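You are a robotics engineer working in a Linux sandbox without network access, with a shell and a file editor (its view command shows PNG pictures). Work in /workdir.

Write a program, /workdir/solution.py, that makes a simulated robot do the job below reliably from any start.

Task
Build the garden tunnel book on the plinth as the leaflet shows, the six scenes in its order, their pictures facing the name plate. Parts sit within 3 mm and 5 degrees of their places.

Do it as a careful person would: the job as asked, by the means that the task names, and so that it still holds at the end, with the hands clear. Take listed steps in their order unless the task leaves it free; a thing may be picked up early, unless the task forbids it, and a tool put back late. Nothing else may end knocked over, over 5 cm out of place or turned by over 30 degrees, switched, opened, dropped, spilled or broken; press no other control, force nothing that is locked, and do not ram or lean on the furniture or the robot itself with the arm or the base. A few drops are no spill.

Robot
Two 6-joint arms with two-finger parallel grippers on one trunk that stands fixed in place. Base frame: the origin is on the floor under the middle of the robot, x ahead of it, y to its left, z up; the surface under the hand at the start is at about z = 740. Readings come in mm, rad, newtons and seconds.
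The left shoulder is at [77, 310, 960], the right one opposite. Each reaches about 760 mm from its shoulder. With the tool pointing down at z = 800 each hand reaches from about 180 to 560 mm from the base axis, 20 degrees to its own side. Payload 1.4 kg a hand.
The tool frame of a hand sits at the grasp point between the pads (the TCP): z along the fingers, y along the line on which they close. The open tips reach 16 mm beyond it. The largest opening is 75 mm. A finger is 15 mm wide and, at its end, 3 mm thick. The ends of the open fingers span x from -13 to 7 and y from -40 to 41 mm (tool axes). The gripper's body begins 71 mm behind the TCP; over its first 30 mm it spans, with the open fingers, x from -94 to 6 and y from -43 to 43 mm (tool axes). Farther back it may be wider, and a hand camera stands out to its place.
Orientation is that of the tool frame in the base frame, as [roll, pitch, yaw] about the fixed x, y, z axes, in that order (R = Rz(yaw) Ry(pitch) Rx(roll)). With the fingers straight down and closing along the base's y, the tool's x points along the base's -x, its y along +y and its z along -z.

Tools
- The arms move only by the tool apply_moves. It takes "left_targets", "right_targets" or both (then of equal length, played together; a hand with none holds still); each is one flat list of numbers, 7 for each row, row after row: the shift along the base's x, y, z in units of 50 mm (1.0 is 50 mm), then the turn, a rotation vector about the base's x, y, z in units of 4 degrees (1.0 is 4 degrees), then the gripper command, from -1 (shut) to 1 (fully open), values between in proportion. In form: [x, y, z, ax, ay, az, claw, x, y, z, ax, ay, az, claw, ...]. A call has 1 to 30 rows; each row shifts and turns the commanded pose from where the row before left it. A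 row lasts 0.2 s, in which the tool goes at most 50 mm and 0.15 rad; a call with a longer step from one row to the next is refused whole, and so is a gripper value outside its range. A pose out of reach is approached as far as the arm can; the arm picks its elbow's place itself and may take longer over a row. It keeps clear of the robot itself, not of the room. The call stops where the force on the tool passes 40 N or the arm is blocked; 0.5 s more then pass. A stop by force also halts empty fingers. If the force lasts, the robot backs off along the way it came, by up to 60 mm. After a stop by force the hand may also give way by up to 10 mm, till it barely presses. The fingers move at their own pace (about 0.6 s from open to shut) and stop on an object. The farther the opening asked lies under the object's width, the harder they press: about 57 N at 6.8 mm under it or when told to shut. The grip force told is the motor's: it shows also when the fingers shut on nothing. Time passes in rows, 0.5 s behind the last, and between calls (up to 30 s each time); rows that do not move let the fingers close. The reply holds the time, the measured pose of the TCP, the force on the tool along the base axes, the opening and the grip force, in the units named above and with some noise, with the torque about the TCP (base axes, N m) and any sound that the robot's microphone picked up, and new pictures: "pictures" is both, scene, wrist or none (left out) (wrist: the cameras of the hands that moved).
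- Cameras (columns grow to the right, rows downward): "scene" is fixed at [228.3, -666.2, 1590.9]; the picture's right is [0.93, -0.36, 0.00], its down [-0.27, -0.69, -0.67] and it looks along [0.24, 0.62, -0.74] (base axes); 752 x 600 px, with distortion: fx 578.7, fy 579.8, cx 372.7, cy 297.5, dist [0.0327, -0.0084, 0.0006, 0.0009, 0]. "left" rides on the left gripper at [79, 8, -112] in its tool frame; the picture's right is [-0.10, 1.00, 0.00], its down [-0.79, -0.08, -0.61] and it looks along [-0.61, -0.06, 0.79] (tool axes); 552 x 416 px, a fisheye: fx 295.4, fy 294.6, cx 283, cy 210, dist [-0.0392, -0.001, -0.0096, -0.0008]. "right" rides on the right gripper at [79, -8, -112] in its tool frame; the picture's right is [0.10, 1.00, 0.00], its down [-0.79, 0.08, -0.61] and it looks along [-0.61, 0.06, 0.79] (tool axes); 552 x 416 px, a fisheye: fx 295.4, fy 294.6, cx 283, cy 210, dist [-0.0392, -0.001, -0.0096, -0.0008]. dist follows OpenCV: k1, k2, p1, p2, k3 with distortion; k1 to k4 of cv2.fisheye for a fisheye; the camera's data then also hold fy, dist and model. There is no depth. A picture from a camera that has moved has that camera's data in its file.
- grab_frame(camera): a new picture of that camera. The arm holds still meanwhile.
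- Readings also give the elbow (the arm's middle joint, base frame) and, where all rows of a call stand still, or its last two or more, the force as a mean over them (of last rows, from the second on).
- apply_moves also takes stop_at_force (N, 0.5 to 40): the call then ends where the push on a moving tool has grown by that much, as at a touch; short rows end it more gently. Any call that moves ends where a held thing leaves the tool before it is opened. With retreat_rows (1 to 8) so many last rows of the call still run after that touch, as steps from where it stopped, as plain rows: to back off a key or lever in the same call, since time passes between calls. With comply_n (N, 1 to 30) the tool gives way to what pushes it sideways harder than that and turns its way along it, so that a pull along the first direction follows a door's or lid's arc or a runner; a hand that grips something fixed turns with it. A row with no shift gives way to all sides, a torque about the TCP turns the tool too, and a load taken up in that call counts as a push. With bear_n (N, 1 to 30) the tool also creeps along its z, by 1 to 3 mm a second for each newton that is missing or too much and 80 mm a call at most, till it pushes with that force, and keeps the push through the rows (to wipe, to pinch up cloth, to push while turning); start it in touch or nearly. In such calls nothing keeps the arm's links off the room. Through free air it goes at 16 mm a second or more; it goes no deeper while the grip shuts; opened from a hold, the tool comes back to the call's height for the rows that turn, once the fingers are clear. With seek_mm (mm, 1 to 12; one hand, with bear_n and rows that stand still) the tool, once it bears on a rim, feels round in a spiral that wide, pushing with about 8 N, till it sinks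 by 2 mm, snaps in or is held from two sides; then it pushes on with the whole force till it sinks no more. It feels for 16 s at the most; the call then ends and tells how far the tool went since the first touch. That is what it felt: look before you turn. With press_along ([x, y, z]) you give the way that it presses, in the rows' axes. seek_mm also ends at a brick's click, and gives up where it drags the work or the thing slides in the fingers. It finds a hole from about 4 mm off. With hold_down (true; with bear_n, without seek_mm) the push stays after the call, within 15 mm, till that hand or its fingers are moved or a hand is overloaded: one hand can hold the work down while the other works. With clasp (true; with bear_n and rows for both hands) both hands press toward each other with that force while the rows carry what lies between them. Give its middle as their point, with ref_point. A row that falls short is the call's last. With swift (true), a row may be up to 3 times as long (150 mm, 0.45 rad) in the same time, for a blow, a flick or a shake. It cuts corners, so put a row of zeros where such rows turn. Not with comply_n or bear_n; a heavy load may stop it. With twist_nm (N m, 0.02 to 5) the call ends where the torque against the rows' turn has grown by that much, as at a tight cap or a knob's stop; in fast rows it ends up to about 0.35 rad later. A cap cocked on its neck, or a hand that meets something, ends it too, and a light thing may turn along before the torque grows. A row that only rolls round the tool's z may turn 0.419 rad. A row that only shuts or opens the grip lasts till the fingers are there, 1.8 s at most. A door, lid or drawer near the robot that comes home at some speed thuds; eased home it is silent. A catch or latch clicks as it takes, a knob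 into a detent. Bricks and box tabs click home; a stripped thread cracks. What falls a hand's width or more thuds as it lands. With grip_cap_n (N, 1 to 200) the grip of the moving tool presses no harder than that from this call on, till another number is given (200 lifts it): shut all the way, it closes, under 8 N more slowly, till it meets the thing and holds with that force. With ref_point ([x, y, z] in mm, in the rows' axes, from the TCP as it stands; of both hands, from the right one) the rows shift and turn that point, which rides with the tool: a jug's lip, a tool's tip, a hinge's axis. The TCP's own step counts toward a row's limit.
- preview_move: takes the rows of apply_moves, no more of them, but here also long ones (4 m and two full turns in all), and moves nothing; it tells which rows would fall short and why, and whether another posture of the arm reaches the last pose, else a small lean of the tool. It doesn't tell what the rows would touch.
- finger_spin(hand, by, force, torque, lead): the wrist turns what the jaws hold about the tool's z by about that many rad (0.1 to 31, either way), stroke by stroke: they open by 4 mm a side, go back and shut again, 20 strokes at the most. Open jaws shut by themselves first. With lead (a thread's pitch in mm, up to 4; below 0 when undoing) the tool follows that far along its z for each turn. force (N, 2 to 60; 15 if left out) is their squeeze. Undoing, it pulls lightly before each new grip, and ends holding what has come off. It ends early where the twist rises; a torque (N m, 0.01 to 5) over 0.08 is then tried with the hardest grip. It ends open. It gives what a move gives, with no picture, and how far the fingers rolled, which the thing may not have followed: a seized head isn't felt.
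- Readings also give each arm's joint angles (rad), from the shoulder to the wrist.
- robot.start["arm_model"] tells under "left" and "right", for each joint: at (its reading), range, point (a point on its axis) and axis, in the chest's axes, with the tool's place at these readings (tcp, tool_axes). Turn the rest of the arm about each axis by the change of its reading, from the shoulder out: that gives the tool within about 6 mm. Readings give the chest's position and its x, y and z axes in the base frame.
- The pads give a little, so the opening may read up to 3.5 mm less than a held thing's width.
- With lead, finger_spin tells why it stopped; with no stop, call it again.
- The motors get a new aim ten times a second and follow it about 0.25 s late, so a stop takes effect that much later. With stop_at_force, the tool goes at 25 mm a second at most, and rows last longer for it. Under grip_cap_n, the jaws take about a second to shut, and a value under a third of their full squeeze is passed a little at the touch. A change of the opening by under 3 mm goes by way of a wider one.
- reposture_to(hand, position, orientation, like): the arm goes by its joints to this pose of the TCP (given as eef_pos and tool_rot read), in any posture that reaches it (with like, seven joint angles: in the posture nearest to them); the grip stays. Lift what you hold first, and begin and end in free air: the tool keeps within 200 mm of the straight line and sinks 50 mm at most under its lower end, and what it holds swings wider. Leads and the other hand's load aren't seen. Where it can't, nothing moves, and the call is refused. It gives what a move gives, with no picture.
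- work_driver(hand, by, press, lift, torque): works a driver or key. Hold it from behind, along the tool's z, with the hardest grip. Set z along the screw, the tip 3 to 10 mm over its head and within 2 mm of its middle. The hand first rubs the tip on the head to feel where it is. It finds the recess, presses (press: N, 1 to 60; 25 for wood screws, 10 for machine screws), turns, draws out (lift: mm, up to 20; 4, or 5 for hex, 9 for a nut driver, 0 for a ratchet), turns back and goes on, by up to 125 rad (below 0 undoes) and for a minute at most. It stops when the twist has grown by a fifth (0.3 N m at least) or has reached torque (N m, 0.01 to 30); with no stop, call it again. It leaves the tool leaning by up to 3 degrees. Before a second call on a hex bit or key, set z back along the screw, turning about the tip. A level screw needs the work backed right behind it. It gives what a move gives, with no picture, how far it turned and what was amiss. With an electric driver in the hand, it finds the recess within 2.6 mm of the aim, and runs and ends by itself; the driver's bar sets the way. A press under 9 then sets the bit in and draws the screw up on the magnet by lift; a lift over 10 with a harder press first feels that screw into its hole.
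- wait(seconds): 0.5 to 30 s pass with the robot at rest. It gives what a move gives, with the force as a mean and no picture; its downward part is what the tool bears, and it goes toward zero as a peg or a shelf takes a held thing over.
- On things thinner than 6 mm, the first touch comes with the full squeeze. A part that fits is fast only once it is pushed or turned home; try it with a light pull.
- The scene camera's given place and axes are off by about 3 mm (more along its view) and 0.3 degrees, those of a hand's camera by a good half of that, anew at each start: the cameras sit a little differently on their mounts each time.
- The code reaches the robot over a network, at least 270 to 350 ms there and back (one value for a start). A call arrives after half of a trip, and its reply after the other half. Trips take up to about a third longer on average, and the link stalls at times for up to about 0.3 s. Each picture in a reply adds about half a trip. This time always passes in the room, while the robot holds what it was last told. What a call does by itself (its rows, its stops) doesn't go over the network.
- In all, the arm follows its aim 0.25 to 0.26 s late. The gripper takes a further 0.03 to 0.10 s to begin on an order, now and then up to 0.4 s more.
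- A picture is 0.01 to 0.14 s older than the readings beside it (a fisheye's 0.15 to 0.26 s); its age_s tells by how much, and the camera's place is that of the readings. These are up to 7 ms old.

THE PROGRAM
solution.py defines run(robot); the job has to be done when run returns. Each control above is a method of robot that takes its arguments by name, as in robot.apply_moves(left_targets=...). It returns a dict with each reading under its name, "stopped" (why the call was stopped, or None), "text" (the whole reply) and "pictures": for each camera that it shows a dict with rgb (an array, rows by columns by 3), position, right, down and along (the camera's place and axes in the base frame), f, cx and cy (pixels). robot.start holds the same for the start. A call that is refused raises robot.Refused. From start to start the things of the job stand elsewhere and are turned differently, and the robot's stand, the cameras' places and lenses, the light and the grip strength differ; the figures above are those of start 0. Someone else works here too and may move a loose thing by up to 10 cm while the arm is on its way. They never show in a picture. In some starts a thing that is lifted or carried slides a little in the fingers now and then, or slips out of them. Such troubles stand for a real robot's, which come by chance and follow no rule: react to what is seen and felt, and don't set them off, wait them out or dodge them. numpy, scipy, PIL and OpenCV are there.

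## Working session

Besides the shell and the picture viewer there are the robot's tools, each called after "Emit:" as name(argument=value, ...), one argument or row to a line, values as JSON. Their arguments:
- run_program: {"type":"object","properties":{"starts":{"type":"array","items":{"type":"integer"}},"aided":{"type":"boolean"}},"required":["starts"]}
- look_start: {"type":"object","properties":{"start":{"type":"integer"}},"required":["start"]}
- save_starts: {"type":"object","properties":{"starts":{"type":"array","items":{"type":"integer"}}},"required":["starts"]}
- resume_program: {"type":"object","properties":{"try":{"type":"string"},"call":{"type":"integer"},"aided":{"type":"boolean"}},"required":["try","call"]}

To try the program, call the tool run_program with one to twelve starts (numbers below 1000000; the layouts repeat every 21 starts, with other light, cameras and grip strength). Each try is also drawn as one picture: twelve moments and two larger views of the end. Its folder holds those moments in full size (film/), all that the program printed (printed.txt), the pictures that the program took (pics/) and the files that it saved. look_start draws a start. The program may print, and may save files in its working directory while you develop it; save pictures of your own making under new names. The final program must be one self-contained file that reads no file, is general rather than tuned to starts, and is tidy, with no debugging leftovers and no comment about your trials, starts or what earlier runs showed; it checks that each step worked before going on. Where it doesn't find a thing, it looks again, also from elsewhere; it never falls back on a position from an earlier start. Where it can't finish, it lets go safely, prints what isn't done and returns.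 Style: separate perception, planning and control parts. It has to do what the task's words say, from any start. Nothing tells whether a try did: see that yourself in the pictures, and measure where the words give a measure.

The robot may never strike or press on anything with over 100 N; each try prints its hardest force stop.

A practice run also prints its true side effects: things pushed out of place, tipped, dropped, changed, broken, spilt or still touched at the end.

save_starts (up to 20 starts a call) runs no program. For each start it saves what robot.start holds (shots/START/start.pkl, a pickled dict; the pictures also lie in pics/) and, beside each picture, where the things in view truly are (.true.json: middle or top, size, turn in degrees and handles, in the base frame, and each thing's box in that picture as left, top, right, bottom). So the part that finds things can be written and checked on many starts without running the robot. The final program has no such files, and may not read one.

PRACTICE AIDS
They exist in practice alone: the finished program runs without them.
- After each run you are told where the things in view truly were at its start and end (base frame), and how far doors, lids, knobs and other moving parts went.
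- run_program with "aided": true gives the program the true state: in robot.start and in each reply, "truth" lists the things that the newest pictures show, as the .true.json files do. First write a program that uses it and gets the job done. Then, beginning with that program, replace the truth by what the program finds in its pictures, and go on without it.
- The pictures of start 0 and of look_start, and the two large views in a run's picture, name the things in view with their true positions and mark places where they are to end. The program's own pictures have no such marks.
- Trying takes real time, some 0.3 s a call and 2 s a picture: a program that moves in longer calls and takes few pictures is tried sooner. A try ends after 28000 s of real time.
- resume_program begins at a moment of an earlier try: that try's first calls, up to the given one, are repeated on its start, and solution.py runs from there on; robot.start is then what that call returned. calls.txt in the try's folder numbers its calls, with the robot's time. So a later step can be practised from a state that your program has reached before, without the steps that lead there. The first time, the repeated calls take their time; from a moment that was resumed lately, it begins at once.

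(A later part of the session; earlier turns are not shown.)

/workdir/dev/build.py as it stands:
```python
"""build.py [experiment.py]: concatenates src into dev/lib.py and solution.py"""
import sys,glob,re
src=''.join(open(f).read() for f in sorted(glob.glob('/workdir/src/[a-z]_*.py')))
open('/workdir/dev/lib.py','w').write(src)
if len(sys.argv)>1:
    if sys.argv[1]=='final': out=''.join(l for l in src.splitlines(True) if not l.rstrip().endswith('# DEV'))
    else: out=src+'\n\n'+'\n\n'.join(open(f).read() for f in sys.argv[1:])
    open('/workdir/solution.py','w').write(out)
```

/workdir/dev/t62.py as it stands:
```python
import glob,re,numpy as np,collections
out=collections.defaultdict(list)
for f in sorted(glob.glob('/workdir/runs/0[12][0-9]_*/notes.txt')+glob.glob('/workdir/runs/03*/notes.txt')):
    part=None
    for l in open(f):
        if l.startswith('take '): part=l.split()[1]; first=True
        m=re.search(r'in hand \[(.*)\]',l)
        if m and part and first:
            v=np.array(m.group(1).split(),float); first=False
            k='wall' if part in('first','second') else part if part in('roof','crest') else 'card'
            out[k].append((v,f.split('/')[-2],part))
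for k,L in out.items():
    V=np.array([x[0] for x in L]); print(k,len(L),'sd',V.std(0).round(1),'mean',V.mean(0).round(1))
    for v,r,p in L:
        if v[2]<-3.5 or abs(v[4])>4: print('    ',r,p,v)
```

```bash
cd /workdir; cp -r src dev/src_v7; grep -H "   slid\|second guess" runs/034*/notes.txt | cut -c1-160; python dev/t62.py | grep -v "^ *0[012]"; echo; awk '/== step 11/,/== step 12/' runs/034_start93/notes.txt | cut -c1-200 | head -20; echo; awk '/== step 10/,/== step 11/' runs/034_start141/notes.txt | grep -v "look" | cut -c1-200 | head -30; echo;  awk '/== step 1 /,/== step 2 /' runs/034_start64/notes.txt | cut -c1-200 | head -40
```

```text
runs/034_start114/notes.txt:   second guess first wall 162.39 0.39 123.60 0.63
runs/034_start114/notes.txt:   second guess first wall 140.00 0.26 154.54 0.44
runs/034_start114/notes.txt:   second guess second wall 192.70 0.48 215.96 0.33
runs/034_start114/notes.txt:   second guess second wall 192.70 0.48 225.08 0.22
runs/034_start114/notes.txt:   second guess second wall 147.79 0.34 152.91 0.43
runs/034_start114/notes.txt:   slid 7 -65.18 -37.46 -92.18 -104.99 -114.11 -123.27
runs/034_start114/notes.txt:   second guess second wall 228.91 0.34 211.66 0.56
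runs/034_start114/notes.txt:   second guess second wall 112.65 0.49 112.86 0.47
runs/034_start114/notes.txt:   second guess second wall 92.26 0.46 92.20 0.68
runs/034_start114/notes.txt:   second guess yellow 119.98 0.43 111.01 0.62
runs/034_start114/notes.txt:   second guess yellow 121.48 0.48 111.73 0.71
runs/034_start114/notes.txt:   second guess yellow 54.22 0.44 51.44 0.45
runs/034_start114/notes.txt:   second guess green 142.03 0.41 246.36 0.05
runs/034_start114/notes.txt:   second guess green 142.03 0.41 148.10 0.40
runs/034_start114/notes.txt:   second guess green 158.64 0.41 149.89 0.54
runs/034_start114/notes.txt:   second guess green 157.37 0.49 149.50 0.59
runs/034_start114/notes.txt:   second guess green 149.60 0.44 144.34 0.52
runs/034_start114/notes.txt:   second guess green 148.86 0.50 148.53 0.58
runs/034_start114/notes.txt:   second guess green 77.96 0.34 75.25 0.39
runs/034_start114/notes.txt:   second guess pink 274.06 0.41 221.80 0.01
runs/034_start114/notes.txt:   second guess pink 274.06 0.41 345.44 0.43
runs/034_start114/notes.txt:   second guess pink 75.18 0.35 76.39 0.29
runs/034_start114/notes.txt:   second guess pink 80.28 0.42 80.67 0.41
runs/034_start114/notes.txt:   second guess cream 168.38 0.49 172.01 0.47
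runs/034_start114/notes.txt:   second guess cream 168.38 0.49 215.26 0.03
runs/034_start114/notes.txt:   second guess cream 59.72 0.39 57.62 0.44
runs/034_start117/notes.txt:   second guess first wall 178.03 0.48 276.53 0.09
runs/034_start117/notes.txt:   second guess first wall 178.03 0.48 298.49 0.09
runs/034_start117/notes.txt:   second guess first wall 175.65 0.47 175.99 0.54
runs/034_start117/notes.txt:   second guess first wall 150.98 0.34 156.04 0.53
runs/034_start117/notes.txt:   second guess second wall 154.00 0.43 155.00 0.43
runs/034_start117/notes.txt:   slid 7 -16.90 31.11 29.34 -18.77 -40.21 -79.23
runs/034_start117/notes.txt:   second guess green 118.45 0.46 246.14 0.05
runs/034_start117/notes.txt:   second guess green 118.45 0.46 124.96 0.41
runs/034_start117/notes.txt:   second guess green 132.18 0.47 151.94 0.50
runs/034_start117/notes.txt:   second guess green 39.13 0.46 50.09 0.47
runs/034_start117/notes.txt:   second guess green 116.67 0.47 116.50 0.53
runs/034_start117/notes.txt:   second guess pink 78.13 0.35 78.61 0.41
runs/034_start117/notes.txt:   second guess pink 78.86 0.44 84.22 0.44
runs/034_start117/notes.txt:   second guess cream 175.05 0.28 167.29 0.23
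runs/034_start117/notes.txt:   second guess cream 175.05 0.28 182.38 0.01
runs/034_start117/notes.txt:   second guess crest 30.44 0.42 30.08 0.72
runs/034_start117/notes.txt:   second guess crest 34.47 0.17 33.65 0.67
runs/034_start117/notes.txt:   second guess crest 33.32 0.39 33.41 0.42
runs/034_start123/notes.txt:   second guess first wall 228.48 0.48 188.72 0.31
runs/034_start123/notes.txt:   second guess first wall 228.48 0.48 198.71 0.09
runs/034_start123/notes.txt:   slid 14 -55.91 8.49 11.90 9.51 -17.67 -61.27
runs/034_start123/notes.txt:   second guess second wall 218.83 0.41 198.81 0.08
runs/034_start123/notes.txt:   second guess second wall 218.83 0.41 202.18 0.10
runs/034_start123/notes.txt:   second guess second wall 146.00 0.39 166.00 0.46
runs/034_start123/notes.txt:   second guess second wall 165.37 0.41 205.02 0.71
runs/034_start123/notes.txt:   second guess second wall 108.58 0.47 111.25 0.50
runs/034_start123/notes.txt:   second guess second wall 110.97 0.45 116.27 0.51
runs/034_start123/notes.txt:   second guess green 164.49 0.39 159.39 0.50
runs/034_start123/notes.txt:   second guess green 156.60 0.44 154.03 0.53
runs/034_start123/notes.txt:   second guess green 158.35 0.44 156.51 0.51
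runs/034_start123/notes.txt:   second guess green 156.60 0.46 156.91 0.47
runs/034_start123/notes.txt:   second guess green 109.49 0.50 110.48 0.50
runs/034_start123/notes.txt:   second guess green 81.86 0.40 88.01 0.42
runs/034_start123/notes.txt:   second guess pink 76.10 0.48 76.80 0.42
runs/034_start123/notes.txt:   second guess cream 148.02 0.46 145.46 0.44
runs/034_start123/notes.txt:   second guess cream 148.02 0.46 227.15 0.03
runs/034_start123/notes.txt:   second guess cream 153.81 0.35 152.04 0.38
runs/034_start123/notes.txt:   second guess cream 153.81 0.35 199.33 0.03
runs/034_start136/notes.txt:   second guess first wall 186.44 0.49 220.22 0.06
runs/034_start136/notes.txt:   second guess first wall 186.44 0.49 279.73 0.08
runs/034_start136/notes.txt:   second guess first wall 179.99 0.37 177.99 0.39
runs/034_start136/notes.txt:   slid 7 41.08 89.27 68.15 30.31 -0.29 -0.79
runs/034_start136/notes.txt:   slid 7 -31.80 -6.92 -29.46 -77.73 -88.72 -100.51
runs/034_start136/notes.txt:   second guess second wall 194.17 0.47 234.33 0.67
runs/034_start136/notes.txt:   second guess second wall 101.84 0.34 99.01 0.58
runs/034_start136/notes.txt:   second guess yellow 57.29 0.47 56.82 0.49
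runs/034_start136/notes.txt:   second guess green 134.59 0.44 254.76 0.02
runs/034_start136/notes.txt:   second guess green 134.59 0.44 149.28 0.43
runs/034_start136/notes.txt:   second guess green 159.24 0.49 160.51 0.52
runs/034_start136/notes.txt:   second guess green 77.83 0.45 71.95 0.54
runs/034_start136/notes.txt:   second guess pink 122.83 0.49 189.16 0.01
runs/034_start136/notes.txt:   second guess pink 122.83 0.49 121.92 0.53
runs/034_start136/notes.txt:   second guess pink 75.27 0.42 77.57 0.44
runs/034_start136/notes.txt:   second guess pink 84.77 0.48 81.97 0.42
runs/034_start136/notes.txt:   second guess cream 145.15 0.49 141.99 0.50
runs/034_start136/notes.txt:   second guess cream 145.15 0.49 240.64 0.03
runs/034_start136/notes.txt:   second guess cream 171.08 0.37 172.79 0.37
runs/034_start136/notes.txt:   second guess cream 171.08 0.37 205.61 0.03
runs/034_start136/notes.txt:   second guess cream 209.80 0.35 206.73 0.36
runs/034_start136/notes.txt:   second guess cream 153.96 0.37 152.96 0.37
runs/034_start136/notes.txt:   second guess cream 153.36 0.39 151.67 0.39
runs/034_start136/notes.txt:   second guess cream 108.86 0.29 108.86 0.29
runs/034_start140/notes.txt:   second guess plinth 583.31 0.05 535.30 0.88
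runs/034_start140/notes.txt:   slid 7 -13.54 -12.69 -90.00 -57.80 -66.58 -66.69
runs/034_start140/notes.txt:   second guess first wall 209.93 0.40 185.09 0.36
runs/034_start140/notes.txt:   second guess first wall 159.84 0.34 157.09 0.52
runs/034_start140/notes.txt:   second guess first wall 209.83 0.50 225.56 0.72
runs/034_start140/notes.txt:   second guess plinth 467.96 0.03 387.90 0.96
runs/034_start140/notes.txt:   second guess second wall 173.07 0.46 211.84 0.08
runs/034_start140/notes.txt:   second guess second wall 173.07 0.46 213.28 0.09
runs/034_start140/notes.txt:   slid 7 9.64 15.28 -86.31 -62.73 -60.10 -66.76
runs/034_start140/notes.txt:   second guess second wall 148.96 0.34 131.00 0.55
runs/034_start140/notes.txt:   second guess second wall 176.73 0.39 203.12 0.64
runs/034_start140/notes.txt:   second guess blue 115.93 0.49 110.70 0.00
runs/034_start140/notes.txt:   second guess blue 115.93 0.49 115.05 0.51
runs/034_start140/notes.txt:   second guess green 100.99 0.40 265.15 0.06
runs/034_start140/notes.txt:   second guess green 100.99 0.40 98.90 0.46
runs/034_start140/notes.txt:   second guess green 153.75 0.43 166.30 0.45
runs/034_start140/notes.txt:   second guess green 151.49 0.45 158.20 0.46
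runs/034_start140/notes.txt:   second guess green 148.76 0.46 154.11 0.49
runs/034_start140/notes.txt:   second guess green 65.19 0.38 55.62 0.45
runs/034_start140/notes.txt:   second guess pink 73.18 0.30 72.40 0.33
runs/034_start140/notes.txt:   second guess pink 80.94 0.37 80.65 0.39
runs/034_start140/notes.txt:   second guess cream 131.50 0.35 127.54 0.43
runs/034_start140/notes.txt:   second guess cream 131.50 0.35 231.87 0.14
runs/034_start140/notes.txt:   second guess cream 155.16 0.36 145.47 0.36
runs/034_start140/notes.txt:   second guess cream 155.16 0.36 235.22 0.03
runs/034_start140/notes.txt:   second guess crest 54.72 0.46 57.90 0.02
runs/034_start140/notes.txt:   second guess crest 54.72 0.46 55.08 0.24
runs/034_start140/notes.txt:   second guess crest 60.10 0.36 59.40 0.00
runs/034_start140/notes.txt:   second guess crest 60.10 0.36 56.30 0.18
runs/034_start141/notes.txt:   second guess first wall 181.53 0.39 180.54 0.39
runs/034_start141/notes.txt:   second guess second wall 170.61 0.35 206.24 0.25
runs/034_start141/notes.txt:   second guess second wall 170.61 0.35 197.35 0.20
runs/034_start141/notes.txt:   second guess second wall 171.62 0.28 156.34 0.46
runs/034_start141/notes.txt:   second guess yellow 46.00 0.43 46.00 0.43
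runs/034_start141/notes.txt:   second guess purple 57.60 0.40 53.53 0.41
runs/034_start141/notes.txt:   second guess purple 61.63 0.38 62.25 0.38
runs/034_start141/notes.txt:   second guess cream 59.04 0.21 51.06 0.52
runs/034_start141/notes.txt:   second guess cream 165.28 0.32 132.70 0.69
runs/034_start141/notes.txt:   second guess cream 64.67 0.49 52.66 0.47
runs/034_start141/notes.txt:   second guess crest 31.91 0.28 29.93 0.23
runs/034_start64/notes.txt:   second guess plinth 495.65 0.31 461.23 0.83
runs/034_start64/notes.txt:   second guess first wall 183.61 0.48 179.62 0.48
runs/034_start64/notes.txt:   second guess first wall 157.83 0.32 186.11 0.62
runs/034_start64/notes.txt:   second guess second wall 174.50 0.39 205.33 0.16
runs/034_start64/notes.txt:   second guess second wall 174.50 0.39 220.77 0.14
runs/034_start64/notes.txt:   slid 7 -45.20 -42.22 -83.71 -56.13 -63.88 -66.18
runs/034_start64/notes.txt:   second guess second wall 217.31 0.31 172.03 0.40
runs/034_start64/notes.txt:   second guess second wall 198.79 0.22 198.66 0.21
runs/034_start64/notes.txt:   second guess second wall 219.60 0.35 211.27 0.47
runs/034_start64/notes.txt:   second guess second wall 115.42 0.48 118.19 0.62
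runs/034_start64/notes.txt:   second guess second wall 124.68 0.48 122.58 0.60
runs/034_start64/notes.txt:   second guess green 147.80 0.49 134.78 0.57
runs/034_start64/notes.txt:   second guess pink 85.49 0.43 76.09 0.46
runs/034_start64/notes.txt:   second guess pink 78.56 0.49 80.08 0.44
runs/034_start64/notes.txt:   second guess cream 149.58 0.43 144.81 0.39
runs/034_start64/notes.txt:   second guess cream 149.58 0.43 213.74 0.02
runs/034_start64/notes.txt:   second guess cream 135.46 0.44 130.18 0.46
runs/034_start64/notes.txt:   second guess cream 135.46 0.44 216.91 0.03
runs/034_start64/notes.txt:   second guess cream 61.57 0.46 64.31 0.45
runs/034_start64/notes.txt:   second guess crest 32.82 0.40 33.70 0.37
runs/034_start84/notes.txt:   second guess first wall 153.47 0.49 158.07 0.81
runs/034_start84/notes.txt:   second guess second wall 300.57 0.45 185.80 0.32
runs/034_start84/notes.txt:   second guess second wall 300.57 0.45 198.53 0.12
runs/034_start84/notes.txt:   second guess yellow 88.16 0.42 60.66 0.45
runs/034_start84/notes.txt:   second guess yellow 90.74 0.35 63.03 0.39
runs/034_start84/notes.txt:   second guess yellow 85.73 0.37 87.23 0.39
runs/034_start84/notes.txt:   second guess yellow 80.24 0.32 79.86 0.36
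runs/034_start84/notes.txt:   second guess yellow 42.00 0.38 27.00 0.48
runs/034_start84/notes.txt:   second guess purple 144.31 0.07 111.97 0.84
runs/034_start84/notes.txt:   second guess purple 60.79 0.41 65.14 0.40
runs/034_start84/notes.txt:   second guess purple 64.82 0.40 57.35 0.33
runs/034_start84/notes.txt:   second guess pink 60.22 0.45 62.33 0.44
runs/034_start84/notes.txt:   second guess cream 172.26 0.46 172.53 0.44
runs/034_start84/notes.txt:   second guess cream 172.26 0.46 198.53 0.03
runs/034_start84/notes.txt:   second guess cream 151.97 0.35 150.01 0.62
runs/034_start84/notes.txt:   second guess crest 57.53 0.49 46.00 0.00
runs/034_start84/notes.txt:   second guess crest 57.53 0.49 55.03 0.19
runs/034_start88/notes.txt:   second guess first wall 225.82 0.43 184.50 0.29
runs/034_start88/notes.txt:   second guess first wall 225.82 0.43 275.54 0.09
runs/034_start88/notes.txt:   second guess first wall 150.49 0.42 174.29 0.48
runs/034_start88/notes.txt:   second guess first wall 133.65 0.35 129.68 0.80
runs/034_start88/notes.txt:   second guess first wall 110.16 0.25 119.71 0.64
runs/034_start88/notes.txt:   second guess second wall 188.31 0.43 181.69 0.55
runs/034_start88/notes.txt:   second guess second wall 170.00 0.47 170.00 0.48
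runs/034_start88/notes.txt:   second guess yellow 110.68 0.44 104.92 0.51
runs/034_start88/notes.txt:   second guess yellow 87.16 0.49 83.94 0.40
runs/034_start88/notes.txt:   second guess yellow 88.67 0.44 83.76 0.44
runs/034_start88/notes.txt:   second guess yellow 82.98 0.41 80.25 0.44
runs/034_start88/notes.txt:   second guess yellow 37.00 0.35 27.00 0.63
runs/034_start88/notes.txt:   second guess green 69.53 0.42 81.97 0.49
runs/034_start88/notes.txt:   second guess purple 63.07 0.39 67.21 0.35
runs/034_start88/notes.txt:   second guess cream 178.90 0.37 171.27 0.33
runs/034_start88/notes.txt:   second guess cream 178.90 0.37 202.68 0.02
runs/034_start88/notes.txt:   second guess crest 59.43 0.44 86.85 0.00
runs/034_start88/notes.txt:   second guess crest 59.43 0.44 58.73 0.16
runs/034_start90/notes.txt:   second guess plinth 447.74 0.00 502.25 0.68
runs/034_start90/notes.txt:   slid 7 68.17 98.43 21.07 0.56 -11.78 -53.14
runs/034_start90/notes.txt:   second guess second wall 178.42 0.37 156.03 0.56
runs/034_start90/notes.txt:   second guess second wall 204.71 0.07 192.20 0.89
runs/034_start90/notes.txt:   second guess second wall 110.20 0.48 113.07 0.51
runs/034_start90/notes.txt:   second guess second wall 118.38 0.35 118.77 0.50
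runs/034_start90/notes.txt:   second guess yellow 45.93 0.46 48.00 0.40
runs/034_start90/notes.txt:   second guess purple 124.81 0.50 144.86 0.54
runs/034_start90/notes.txt:   second guess purple 124.81 0.50 176.40 0.10
runs/034_start90/notes.txt:   second guess pink 76.94 0.38 76.09 0.39
runs/034_start90/notes.txt:   second guess pink 83.46 0.48 84.46 0.44
runs/034_start90/notes.txt:   second guess cream 138.07 0.38 133.46 0.40
runs/034_start90/notes.txt:   second guess cream 138.07 0.38 232.58 0.01
runs/034_start90/notes.txt:   second guess cream 161.04 0.35 149.78 0.37
runs/034_start90/notes.txt:   second guess cream 161.04 0.35 201.56 0.02
runs/034_start90/notes.txt:   second guess cream 61.77 0.47 62.67 0.50
runs/034_start90/notes.txt:   second guess crest 30.67 0.39 41.30 0.59
runs/034_start91/notes.txt:   second guess first wall 170.20 0.48 280.63 0.35
runs/034_start91/notes.txt:   second guess first wall 170.20 0.48 204.17 0.12
runs/034_start91/notes.txt:   second guess first wall 182.97 0.33 176.97 0.36
runs/034_start91/notes.txt:   second guess first wall 156.97 0.16 179.50 0.53
runs/034_start91/notes.txt:   second guess second wall 171.14 0.36 120.80 0.68
runs/034_start91/notes.txt:   second guess second wall 150.14 0.46 149.17 0.51
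runs/034_start91/notes.txt:   second guess second wall 200.31 0.45 219.21 0.64
runs/034_start91/notes.txt:   second guess blue 117.37 0.47 121.12 0.00
runs/034_start91/notes.txt:   second guess blue 117.37 0.47 117.46 0.48
runs/034_start91/notes.txt:   second guess green 100.17 0.39 254.77 0.05
runs/034_start91/notes.txt:   second guess green 100.17 0.39 120.69 0.33
runs/034_start91/notes.txt:   second guess green 162.91 0.44 177.16 0.50
runs/034_start91/notes.txt:   second guess green 164.16 0.36 169.48 0.42
runs/034_start91/notes.txt:   second guess green 161.97 0.35 168.54 0.45
runs/034_start91/notes.txt:   second guess green 165.85 0.37 166.99 0.47
runs/034_start91/notes.txt:   second guess green 163.14 0.39 164.08 0.42
runs/034_start91/notes.txt:   second guess green 82.44 0.26 76.70 0.50
runs/034_start91/notes.txt:   second guess pink 142.33 0.45 213.35 0.01
runs/034_start91/notes.txt:   second guess pink 142.33 0.45 140.89 0.56
runs/034_start91/notes.txt:   second guess pink 71.80 0.38 71.61 0.33
runs/034_start91/notes.txt:   second guess pink 82.48 0.42 82.18 0.41
runs/034_start91/notes.txt:   second guess cream 177.23 0.39 173.80 0.40
runs/034_start91/notes.txt:   second guess cream 177.23 0.39 181.82 0.03
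runs/034_start91/notes.txt:   second guess cream 97.06 0.46 97.25 0.52
runs/034_start91/notes.txt:   second guess cream 57.58 0.43 60.97 0.48
runs/034_start91/notes.txt:   second guess crest 59.35 0.48 45.59 0.00
runs/034_start91/notes.txt:   second guess crest 59.35 0.48 59.19 0.14
runs/034_start93/notes.txt:   second guess first wall 167.06 0.38 168.09 0.40
runs/034_start93/notes.txt:   second guess second wall 206.15 0.48 204.06 0.37
runs/034_start93/notes.txt:   second guess second wall 206.15 0.48 216.25 0.22
runs/034_start93/notes.txt:   second guess second wall 179.69 0.40 180.69 0.42
runs/034_start93/notes.txt:   second guess second wall 165.69 0.42 105.28 0.69
runs/034_start93/notes.txt:   second guess second wall 129.56 0.50 130.47 0.50
runs/034_start93/notes.txt:   second guess yellow 47.94 0.40 54.00 0.37
runs/034_start93/notes.txt:   second guess purple 145.88 0.02 102.74 0.58
runs/034_start93/notes.txt:   second guess purple 74.53 0.49 76.15 0.54
runs/034_start93/notes.txt:   second guess purple 46.40 0.47 45.39 0.44
runs/034_start93/notes.txt:   second guess pink 118.16 0.47 206.40 0.01
runs/034_start93/notes.txt:   second guess pink 118.16 0.47 118.30 0.46
runs/034_start93/notes.txt:   second guess pink 66.27 0.43 75.03 0.41
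runs/034_start93/notes.txt:   second guess cream 201.24 0.38 198.65 0.38
runs/034_start93/notes.txt:   second guess cream 201.24 0.38 176.47 0.05
runs/034_start93/notes.txt:   second guess crest 41.40 0.47 46.06 0.90
wall 165 sd [1.  0.1 2.9 0.4 0.9 0.2] mean [-0.4 -0.   0.7  0.4 -0.1  0. ]
     034_start117 second [-7.000e-02  0.000e+00 -1.212e+01 -2.000e-02 -2.680e+00  1.000e-02]
     034_start123 first [ -0.94  -0.05 -14.83   0.06   0.05  -0.22]
     034_start136 first [-0.25 -0.01 -4.24  0.17 -1.73  0.06]
     034_start136 second [ 0.5  -0.01 -6.13  0.11 -1.29  0.17]
     034_start84 first [-0.19 -0.1  -6.1  -0.1  -2.09 -0.1 ]
     034_start90 second [-0.54  0.15 -5.16  0.29  0.02  0.36]
     034_start91 first [-0.32 -0.03 -4.07  0.1  -1.17  0.05]
card 385 sd [1.1 0.1 2.  0.4 0.5 0.2] mean [ 0.1  0.1  1.   0.1 -0.  -0. ]
     033_start147 pink [ 0.35  0.16 -4.04  0.55  2.33 -0.11]
     034_start114 cream [-1.01 -0.09 -4.14 -0.58 -0.51 -0.25]
     034_start140 blue [-0.52 -0.27 -5.71 -0.26 -1.07 -0.09]
     034_start84 cream [ 0.49 -0.05 -7.84 -0.09 -0.47 -0.36]
     034_start88 blue [ 2.17  0.12 -6.42  0.14  0.97 -0.1 ]
     034_start93 purple [ 0.88  0.14 -6.46 -0.27  0.03 -0.13]
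roof 63 sd [1.9 0.8 1.4 0.1 0.3 1.8] mean [-0.1  0.1  0.3 -0.   0.   0.2]
     034_start84 roof [-0.15  0.01 -3.7  -0.09 -0.37 -0.05]
crest 58 sd [1.3 0.1 2.6 0.5 0.9 0.1] mean [ 0.4 -0.   0.6  0.   0.1 -0.1]
     033_start147 crest [-0.93 -0.01 -3.72 -0.1  -0.08  0.05]

== step 11 call 285 t 515.30 real 985 cpu 85
take roof right flip 0 tilt 10
   look r roof plin 52/83 roof 755/79 BR 292/92 W1 43/8 crea 18/78 f 89/80 f 58/82
   aim [-1.16  1.6  41.39] lean 5.63 joints [-0.17  0.83  1.29  1.03  1.32 -1.52]
   look r roof plin 34/98 roof 635/81 BR 175/94 W1 27/14 crea 20/76 f 90/47 f 60/70
   aim [-1.05 -0.98  1.46] lean 5.64 joints [-0.16  0.9   1.34  0.91  1.31 -1.52]
   closing lean 0 abs -0.00
   shut 28.80 [ 0.45  0.44  3.3   0.31 -0.04 -0.15]
!! the fingers have missed the roof
take roof right flip 0 tilt 10
   look r roof plin 53/96 roof 754/79 BR 303/87 W1 20/15 crea 20/86 f 90/79 f 59/79
   aim [ 2.72  0.22 36.95] lean 5.65 joints [-0.17  0.84  1.3   1.01  1.32 -1.52]
   look r roof plin 35/95 roof 639/83 BR 174/94 W1 27/12 crea 21/76 f 89/47 f 60/70
   aim [-0.78 -1.08  1.25] lean 5.65 joints [-0.17  0.88  1.36  0.89  1.32 -1.52]
   closing lean 0 abs -0.00
   shut 23.00 [ 1.32 -0.07 -0.16  0.22 -0.11  0.12]
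   look r roof plin 51/95 roof 617/80 cres 11/66 BR 257/73 W1 28/14 W2 5/55 crea 22/77
   look l roof plin 341/86 roof 397/81 cres 23/81 BR 305/98 W1 168/77 W2 108/45 blue 28/78 yell 16/53 gree 14/68 f 89/61 f 84/53
   look r roof plin 179/96 roof 609/90 BL 370/64 BR 50/94 W1 103/79 W2 88/44 blue 38/65 yell 45/83 gree 19/7 purp 13/59 pink 81/82 crea 85/61
  offset 0.44 16.08 [ 0.21 -0.38 16.08  0.13  0.11 -0.05] in hand [ 1.03  0.11  0.18  0.08 -0.02  0.01]

== step 10 call 258 t 446.60 real 895 cpu 77
take cream right flip 0 tilt 5
   aim [-4.19 -3.28 40.22] lean 3.09 joints [0.34 1.05 0.76 1.22 1.67 1.78]
   aim [-0.23 -0.14 -0.52] lean 3.02 joints [0.33 1.13 0.76 1.16 1.67 1.78]
   closing lean 8 abs 11.02
   shut 1.40 [-0.16  1.61  1.89 -0.22 -0.05  0.1 ]
  offset 1.95 14.55 [-0.87  1.86 14.55 -2.75 -0.24 -0.12] in hand [-2.36  0.03  2.   -0.16 -0.07 -0.32]
  offset 1.78 6.23 [ 0.02 -1.75  6.23 -1.94  0.3   0.04] in hand [-1.93  0.03  1.68 -0.17  0.27 -0.36]
  offset 0.87 2.66 [ 0.11 -0.86  2.66 -1.2   0.09 -0.01] in hand [-1.91  0.02  1.65 -0.16  0.32 -0.37]
  offset 0.83 -12.35 [  0.15   0.69 -12.35   0.16  -0.03   0.19] in hand [-1.77  0.01  1.31 -0.19  0.06 -0.36]
   REPLY r t 503.70 F [1.3 3.6 9.4] miss [-1.   1.   2.9  0.4 -0.2  0.2] op 1.40 [] None
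   second guess cream 59.04 0.21 51.06 0.52
  offset 1.53 -68.82 [  1.52   0.53 -68.82   0.85  -0.93   0.3 ] in hand [-2.88  0.    5.5   1.14 -0.76 -0.34]
!! the cream has not gone in
   REPLY r t 508.60 F [ 0.4  0.9 -0.8] miss [ 1.2  0.  -7.5 -0.3  0.4 -0.1] op 1.40 [] None
   second guess cream 165.28 0.32 132.70 0.69
  offset 3.12 5.16 [-3.11 -1.03  5.16 -3.89  1.34  0.04] in hand [-3.69  0.11 -2.26 -0.03  0.42 -0.33]
  offset 1.28 7.64 [ 0.11 -1.05  7.64 -2.39  0.12 -0.28] in hand [-3.61  0.06 -2.31 -0.05  0.35 -0.42]
  offset 0.56 2.85 [ 0.56  0.02  2.85 -0.85  0.13  0.01] in hand [-3.58  0.09 -2.2  -0.05  0.31 -0.35]
  offset 0.80 -11.21 [ -0.8    0.57 -11.21  -0.09  -0.02  -0.22] in hand [-3.39  0.08 -1.99 -0.14  0.17 -0.35]
  offset 0.81 -76.07 [ -0.81  -0.42 -76.07  -0.01  -0.18  -0.01] in hand [-3.26  0.07 -2.37 -0.22  0.02 -0.37]
   second guess cream 64.67 0.49 52.66 0.47
  seated 1 0.23 0.15 [-0.02  0.06  0.15 -0.06  0.05 -0.03]
== step 11 call 309 t 532.10 real 1064 cpu 92

== step 1 call 13 t 35.30 real 59 cpu 12
drag left flip 0 tilt 0 12 [312.48   0.   739.97   0.     0.01 -49.91]
   look l plinth plin 457/87 roof 145/90 cres 9/94 BL 559/95 BR 229/96 blue 92/94 yell 120/91 gree 168/60 purp 53/93 pink 97/83 f 54/85 f 62/71
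   aim [-1.65 -1.04 27.12] lean -0.02 joints [0.42 0.65 1.71 0.83 1.59 0.18]
   look l plinth plin 456/87 roof 118/91 cres 11/75 BL 520/96 BR 230/98 blue 89/98 yell 116/91 gree 145/53 purp 60/95 pink 97/88 f 55/83 f 62/66
   aim [-0.61 -0.48 11.42] lean -0.03 joints [0.42 0.69 1.71 0.8  1.59 0.18]
   look l plinth plin 460/84 roof 98/91 cres 12/95 BL 503/96 BR 227/98 blue 83/97 yell 111/91 gree 144/59 purp 60/95 pink 105/92 f 44/81 f 62/55
   aim [-0.7   0.04  0.72] lean -0.04 joints [0.41 0.72 1.71 0.77 1.59 0.18]
   closing lean 0 abs 0.00
   shut 16.50 [ 0.8   0.31 -0.49 -0.11  0.12 -0.19]
   REPLY l t 52.80 F [ -0.3  -1.  -11.7] miss [ 0.4  0.5 -7.7  0.4  0.1 -0.1] op 16.50 [] None
   drag 98.28 54.44 [-0.38 -0.54  7.66 -0.43 -0.08  0.14] 16.50
   REPLY l t 56.30 F [-1.9  0.8  1.3] miss [ 48.5  56.7   8.3  -1.5   1.6 -28.1] op 0.00 ['stopped in row 14 (left hand): the held thing left the tool; the commanded pose is now the measured one'] sto
!! the left arm has stopped: stopped in row 14 (left hand): the held thing left the tool; the commanded pose is now the measured one
drag left flip 0 tilt 0 12 [312.48   0.   740.     0.     0.   -49.91]
   second guess plinth 495.65 0.31 461.23 0.83
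   look l plinth plin 461/83 roof 67/98 cres 17/83 BL 279/98 BR 439/97 W1 240/81 W2 92/80 yell 40/89 gree 108/72 purp 96/95 crea 55/42 f 54/98 f 58/63
!! the plinth has been moved
drag left flip 0 tilt 0 12 [312.48   0.   739.97  -0.     0.01 -49.91]
   look l plinth plin 417/94 roof 94/98 cres 15/72 BL 355/98 BR 351/97 W1 258/86 blue 18/100 yell 78/89 gree 187/66 purp 87/94 pink 50/86 crea 26/18 f 55/94 f 61/75
   aim [ 0.81  1.06 23.36] lean -0.02 joints [0.45 0.58 1.86 0.77 1.58 0.46]
   look l plinth plin 451/88 roof 75/96 cres 13/77 BL 333/95 BR 338/98 W1 214/91 blue 17/92 yell 77/84 gree 193/64 purp 87/93 pink 48/91 crea 31/22 f 55/92 f 60/73
   aim [-0.14  1.25 12.53] lean -0.03 joints [0.45 0.6  1.87 0.73 1.58 0.46]
   look l plinth plin 454/85 roof 64/97 cres 12/76 BL 323/93 BR 331/97 W1 130/92 blue 17/92 yell 109/88 gree 194/64 purp 82/95 pink 48/92 crea 50/12 f 40/85 f 62/56
   aim [-0.23  0.41 -1.13] lean -0.04 joints [0.45 0.63 1.88 0.69 1.58 0.46]
   closing lean 0 abs 0.00
   shut 16.50 [-0.17  0.2   1.49  0.07 -0.14 -0.03]
   REPLY l t 78.30 F [ -0.6  -0.7 -12.3] miss [ 0.2  3.3 -6.4  1.  -0.4  0.1] op 16.50 [] None
   drag 83.52 40.13 [-0.16 -3.34  6.36 -1.04  0.38 -0.07] 16.50
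   REPLY l t 84.20 F [-1.9  4.7 -5.6] miss [-9.2 10.2  4.2  2.   1.5 -1.9] op 16.50 [] None
   drag 15.50 1.94 [  9.08 -13.53   2.18  -3.09  -1.14   1.85] 16.50
   drag 4.44 0.47 [ 12.66 -15.07   1.5   -3.14  -1.55   2.29] 16.50
   REPLY l t 87.10 F [ 0.1  0.8 -1.1] miss [ 11.  -14.1   1.5  -2.9  -2.    1.9] op 16.80 [] None
   look l plinth plin 426/98 roof 7/90 cres 9/94 BR 373/98 purp 109/95 crea 84/62 f 56/98 f 62/93
   dragged [306.99   1.68 740.01  -0.     0.01 -50.7 ] -0.33
== step 2 call 41 t 90.10 real 140 cpu 20
```

```bash
cd /workdir; for f in runs/034*/notes.txt runs/033*/notes.txt runs/026*/notes.txt; do echo "$(dirname $f | cut -d/ -f2) $(awk '/^take roof/{t=$0;f=1} f&&/aim/{a=$0} f&&/shut/{print t, "|", $0, "|", a; f=0}' $f | cut -c1-170| tr '\n' ' ')"; done | cut -c1-330
```

```text
034_start114 take roof right flip 0 tilt 10 |    shut 23.00 [-0.9   1.    1.48  0.29 -0.07 -0.08] |    aim [1.25 0.94 0.2 ] lean 5.55 joints [-0.16  0.88  1.37  0.89  1.31 -1.52] 
034_start117 take roof right flip 0 tilt 10 |    shut 23.00 [-1.29 -0.54  0.87 -0.17 -0.02 -0.23] |    aim [ 1.85 -0.34 -0.24] lean 0.42 joints [-0.04  0.59  1.94  0.39  1.56 -0.06] 
034_start123 take roof right flip 180 tilt 10 |    shut 23.00 [-0.95  0.32  0.87 -0.02 -0.06 -0.15] |    aim [-0.6  -0.48 -0.72] lean 0.05 joints [-0.37  0.76  1.58  0.54  1.62  0.36] 
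034_start136 take roof right flip 0 tilt 10 |    shut 23.20 [ 0.47  0.67  0.15  0.14 -0.11 -0.27] |    aim [-0.12  0.74  0.43] lean -4.00 joints [ 0.28  0.52  2.07  0.48  1.41 -1.38] 
034_start140 take roof right flip 180 tilt 10 |    shut 23.10 [-0.63 -1.11 -0.03  0.11 -0.16  0.02] |    aim [-0.34  1.21  0.19] lean 0.15 joints [0.02 0.82 1.49 0.77 1.75 1.18] 
034_start141 take roof right flip 0 tilt 10 |    shut 23.00 [ 0.5   0.06 -0.66  0.07 -0.03  0.17] |    aim [-0.53  0.43  0.95] lean 0.08 joints [ 0.09  0.83  1.49  0.75  1.55 -0.14] 
034_start64 take roof right flip 0 tilt 10 |    shut 23.00 [-0.68 -0.8   0.56  0.12  0.13 -0.34] |    aim [-0.81 -0.1  -0.43] lean 0.02 joints [ 0.04  0.74  1.65  0.67  1.46 -0.5 ] 
034_start84 take roof right flip 180 tilt 10 |    shut 22.90 [-0.53 -0.65  0.72  0.15 -0.01  0.2 ] |    aim [ 0.32  0.62 -0.31] lean -6.14 joints [-0.22  0.67  1.79  0.46  1.69  0.86 
034_start88 take roof right flip 0 tilt 10 |    shut 23.10 [-1.   -0.44  0.96  0.09 -0.22  0.15] |    aim [ 1.07 -0.23  0.43] lean 0.13 joints [-0.22  0.71  1.68  0.58  1.41 -0.76] 
034_start90 take roof right flip 180 tilt 10 |    shut 23.00 [ 1.47 -0.58  2.36  0.03 -0.13 -0.05] |    aim [ 0.91  0.   -1.26] lean 0.10 joints [-0.13  0.65  1.79  0.54  1.68  0.82] 
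034_start91 take roof right flip 0 tilt 10 |    shut 23.00 [ 0.32 -0.47  1.34 -0.08  0.12  0.29] |    aim [0.43 2.89 2.59] lean 0.19 joints [ 0.05  0.91  1.32  0.86  1.44 -1.12] 
034_start93 take roof right flip 0 tilt 10 |    shut 28.80 [ 0.45  0.44  3.3   0.31 -0.04 -0.15] |    aim [-1.05 -0.98  1.46] lean 5.64 joints [-0.16  0.9   1.34  0.91  1.31 -1.52] take roof right flip 0 tilt 10 |    shut 23.00 [ 1.32 -0.07 -0.16  0.22 -0.11  0.12] |    aim [-0.78 -1.08  1.25] lean 5.65 joints [-0.17  0.88  1.36
033_start147 take roof right flip 180 tilt 10 |    shut 23.20 [-1.79  0.73  0.12  0.02 -0.18  0.27] |    aim [-0.83 -0.66  1.05] lean -6.07 joints [-0.23  0.67  1.78  0.47  1.69  0.85 
026_start122 take roof right flip 0 tilt 10 |    shut 23.50 [-0.48  0.13 -0.58  0.07 -0.32 -0.04] |    aim [-0.12  0.68  1.1 ] lean -4.75 joints [-0.13  0.51  2.05  0.49  1.39 -1.87] 
026_start123 
026_start124 take roof right flip 0 tilt 10 |    shut 23.50 [-1.54 -0.2   1.45 -0.3  -0.25 -0.21] |    aim [ 0.88  0.12 -0.26] lean 0.01 joints [-0.06  0.71  1.7   0.73  1.41 -1.4 ] 
026_start125 take roof right flip 0 tilt 10 |    shut 23.20 [-0.13  0.21  0.37 -0.15  0.09 -0.44] |    aim [-0.51  0.52  0.34] lean -2.28 joints [ 0.26  0.46  2.15  0.31  1.45 -0.91] 
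026_start126 take roof right flip 180 tilt 10 |    shut 23.30 [-0.12  0.12  1.12  0.43  0.01  0.08] |    aim [ 0.06 -0.66 -0.94] lean -6.17 joints [-0.22  0.67  1.78  0.47  1.7   0.86 
026_start127 take roof right flip 0 tilt 10 |    shut 23.40 [ 0.78 -0.35 -0.06  0.05 -0.06 -0.12] |    aim [-0.4  -0.12  0.55] lean 0.04 joints [ 0.04  0.74  1.65  0.66  1.46 -0.49] 
026_start128 take roof left flip 0 tilt 10 |    shut 23.30 [-0.38 -0.82  0.38 -0.2   0.01 -0.1 ] |    aim [ 0.78 -0.72  0.12] lean 0.06 joints [0.75 0.88 1.41 0.83 1.67 1.48] take roof left flip 0 tilt 10 |    shut 23.40 [-0.63 -0.71 -0.05  0.04 -0.33 -0.18] |    aim [ 0.42 -0.71  0.52] lean 0.06 joints [0.16 0.34 2.37 0.32 1.64
026_start129 take roof right flip 0 tilt 10 |    shut 23.30 [-0.2  -0.19  0.11 -0.05 -0.08 -0.07] |    aim [ 0.2  -0.75  1.31] lean 0.07 joints [-0.13  0.93  1.27  0.97  1.41 -1.57] 
026_start130 take roof right flip 0 tilt 10 |    shut 23.40 [-0.36 -0.73 -0.01 -0.17 -0.02  0.08] |    aim [ 0.83 -0.6   0.57] lean 0.12 joints [-0.22  0.72  1.67  0.59  1.41 -0.76] 
026_start131 take roof right flip 0 tilt 10 |    shut 23.50 [ 0.2  -0.1   0.26 -0.08  0.15  0.23] |    aim [-0.02 -0.55 -0.03] lean -1.10 joints [ 0.06  0.56  1.98  0.36  1.44 -0.5 ] 
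026_start132 take roof right flip 180 tilt 10 |    shut 23.70 [ 0.67 -0.78 -0.02  0.06 -0.01 -0.27] |    aim [0.72 0.51 0.63] lean 0.13 joints [-0.13  0.65  1.8   0.52  1.69  0.82] 
026_start133 take roof right flip 0 tilt 10 |    shut 23.30 [-0.5   0.34  0.85  0.13 -0.08 -0.24] |    aim [-0.24 -0.02  0.37] lean 0.13 joints [ 0.05  0.92  1.31  0.86  1.44 -1.13] 
```

```bash
cd /workdir; python dev/build.py final; python dev/unused.py; awk 'length>118' solution.py | head; grep -n "DEV\|note(\|remark" solution.py | head; wc -l solution.py; sed -n 1,145p solution.py
```

```text
unused: [('run', 1835)]
undefined: set()
1842 solution.py
"""Builds the garden tunnel book: two walls, six scenes, the roof and the crest.

Perception keeps one estimate of all parts and of both arms' errors, and corrects it by
fitting the parts' edges to each picture. Planning picks grips that the arms can reach.
Control moves the hands by that estimate. Lengths are in mm, angles in degrees, joints in rad.
"""
import dataclasses
import functools
import itertools

import cv2
import numpy as np
from scipy.spatial import ConvexHull
from scipy.spatial.transform import Rotation

SIDES = ("left", "right")
TABLE = 740.0


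# ---------------------------------------------------------------- geometry

def frame(rot=np.eye(3), pos=(0, 0, 0)):
    pose = np.eye(4)
    pose[:3, :3], pose[:3, 3] = rot, pos
    return pose


def shift(x=0.0, y=0.0, z=0.0):
    return frame(pos=(x, y, z))


def step(six):
    """The pose of a shift and a rotation vector."""
    return frame(cv2.Rodrigues(np.radians(np.asarray(six[3:], float)))[0], six[:3])


def unstep(pose):
    return np.r_[pose[:3, 3], Rotation.from_matrix(pose[:3, :3]).as_rotvec(degrees=True)]


def turn(x=0.0, y=0.0, z=0.0):
    return step((0, 0, 0, x, y, z))


def inv(pose):
    return frame(pose[:3, :3].T, -pose[:3, :3].T @ pose[:3, 3])


def apply(pose, points):
    return np.asarray(points, float) @ pose[:3, :3].T + pose[:3, 3]


def skew(v):
    return np.array([[0, -v[2], v[1]], [v[2], 0, -v[0]], [-v[1], v[0], 0]])


def adjoint(pose):
    """Turns a small motion given in a pose's own axes into one of the base frame."""
    rot = pose[:3, :3]
    return np.block([[rot, np.radians(skew(pose[:3, 3]) @ rot)], [np.zeros((3, 3)), rot]])


def gap(a, b):
    """Distance and angle between two poses."""
    six = unstep(inv(a) @ b)
    return np.linalg.norm(six[:3]), np.linalg.norm(six[3:])


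def blend(a, b, share):
    six = unstep(inv(a) @ b)
    return a @ step(six * share)


def heading(pose):
    return np.degrees(np.arctan2(pose[1, 0], pose[0, 0]))


def level(pose):
    """The pose on the table that lies under this one."""
    return shift(*pose[:2, 3], TABLE) @ turn(z=heading(pose))


DOWN = turn(y=180)


class Arm:
    """Kinematics of one arm as its motors read it."""
    WRIST = (-45, 0, -166)
    SHOULDER, UPPER, FORE, LINK, BEND = 20.0, 264.0, 252.2, 74.1, 0.2402
    STRAIGHT = 0.91   # cosine of the elbow's angle; an arm that is straighter does not come to rest
    MOVING = [0, 1, 3, 4, 5, 6]

    def __init__(self, model, chest):
        self.at, self.range, points, axes = (
            np.array(model[key], float)[self.MOVING] for key in ("at", "range", "point", "axis"))
        self.points = points + chest
        self.axes = axes / np.linalg.norm(axes, axis=1, keepdims=True)
        self.base = self.points[0]
        self.tool = frame(Rotation.from_matrix(np.transpose(model["tool_axes"])).as_matrix(),
                          np.add(model["tcp"], chest))

    def chain(self, joints):
        """The tool's pose, and a point and the direction of each joint's axis."""
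        pose, points, axes = np.eye(4), [], []
        for point, axis, angle in zip(self.points, self.axes, joints - self.at):
            points.append(apply(pose, point))
            axes.append(pose[:3, :3] @ axis)
            rot = cv2.Rodrigues(axis * angle)[0]
            pose = pose @ frame(rot, point - rot @ point)
        return pose @ self.tool, np.array(points), np.array(axes)

    def solve(self, pose):
        """Joint angles for a pose of the tool, and how far they stay from their limits."""
        hand = self.axes[0, 2]
        wrist = apply(pose, self.WRIST) - self.base
        swing = np.arctan2(wrist[1], wrist[0])
        out = np.array([np.cos(swing), np.sin(swing), 0])
        across = np.array([-out[1], out[0], 0])
        along = pose[:3, 2]
        lean = np.arcsin(np.clip(along @ across, -1, 1))
        pitch = np.arctan2(along @ out, along[2]) % (2 * np.pi)
        far = wrist @ out - self.SHOULDER - self.LINK * np.sin(pitch)
        high = wrist[2] + self.base[2] - self.points[1, 2] - self.LINK * np.cos(pitch)
        span = (far ** 2 + high ** 2 - self.UPPER ** 2 - self.FORE ** 2) / (2 * self.UPPER * self.FORE)
        elbow = np.arccos(np.clip(span, -1, 1))
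        lift = np.arctan2(far, high) - np.arctan2(self.FORE * np.sin(elbow),
                                                  self.UPPER + self.FORE * np.cos(elbow))
        unrolled = skew(across) @ along
        roll = np.arctan2(skew(unrolled) @ pose[:3, 0] @ along, unrolled @ pose[:3, 0])
        bend = elbow + self.BEND
        joints = np.array([hand * swing, lift, bend, pitch - lift - bend, np.pi / 2 - hand * lean, hand * roll])
        room = min((joints - self.range[:, 0]).min(), (self.range[:, 1] - joints).min(), 2 * (self.STRAIGHT - span))
        return joints, room

    def room(self, *poses):
        return min(self.solve(pose)[1] for pose in poses)

    def loads(self, joints):
        """How hard the hand's weight bears on the shoulder, the elbow and the wrist, in shares."""
        tool, points, axes = self.chain(joints)
        return np.cross(axes[1:4], apply(tool, (-45, 0, -110)) - points[1:4])[:, 2] / (-400, -250, -100)


# ---------------------------------------------------------------- the kit: shapes made of convex pieces
```

Emit:
run_program(
  starts=[148],
)

```text
start 148: the program ran to its end; ended at 639 s after 370 calls; force stops 0; side effects: none; picture: runs/035_start148/film.png
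truly, at the start (base frame, mm): weighted plinth middle [354.0, 89.0, 753.0], turned -104.0 degrees; grooved wall middle [542.0, 489.0, 799.0], turned -92.0 degrees; grooved wall middle [540.0, 434.0, 799.0], turned -92.0 degrees; blue sky scene middle [604.0, 316.0, 786.0], turned -92.0 degrees; yellow cottage scene middle [516.0, 319.0, 786.0], turned -92.0 degrees; green fence scene middle [472.0, 320.0, 786.0], turned -92.0 degrees; purple vine scene middle [489.0, -94.0, 786.0], turned -92.0 degrees; pink blossom scene middle [560.0, 317.0, 786.0], turned -92.0 degrees; cream arch scene middle [555.0, -96.0, 786.0], turned -92.0 degrees; pergola roof middle [457.0, -283.0, 760.0], turned -147.0 degrees; gold crest middle [597.0, -228.0, 772.0], turned -92.0 degrees; board for walls and scenes middle [539.0, 388.0, 751.0], turned -92.0 degrees
truly, at the end (base frame, mm): weighted plinth middle [314.0, -4.0, 753.0], turned -51.0 degrees; grooved wall middle [346.0, -43.0, 802.0], turned 129.0 degrees; grooved wall middle [283.0, 34.0, 802.0], turned -51.0 degrees; blue sky scene middle [346.0, 22.0, 803.0], turned -51.0 degrees; yellow cottage scene middle [333.0, 10.0, 803.0], turned -51.0 degrees; green fence scene middle [321.0, 1.0, 803.0], turned -51.0 degrees; purple vine scene middle [309.0, -10.0, 803.0], turned -51.0 degrees; pink blossom scene middle [297.0, -19.0, 803.0], turned -51.0 degrees; cream arch scene middle [283.0, -29.0, 803.0], turned -51.0 degrees; pergola roof middle [314.0, -4.0, 853.0], turned 129.0 degrees; gold crest middle [314.0, -4.0, 871.0], turned -51.0 degrees; board for walls and scenes middle [539.0, 388.0, 751.0], turned -92.0 degrees; board for roof and scenes middle [532.0, -168.0, 750.0], turned -92.0 degrees
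```

```bash
cd /workdir; cp solution.py dev/final_b.py
```

```text
(no output)
```

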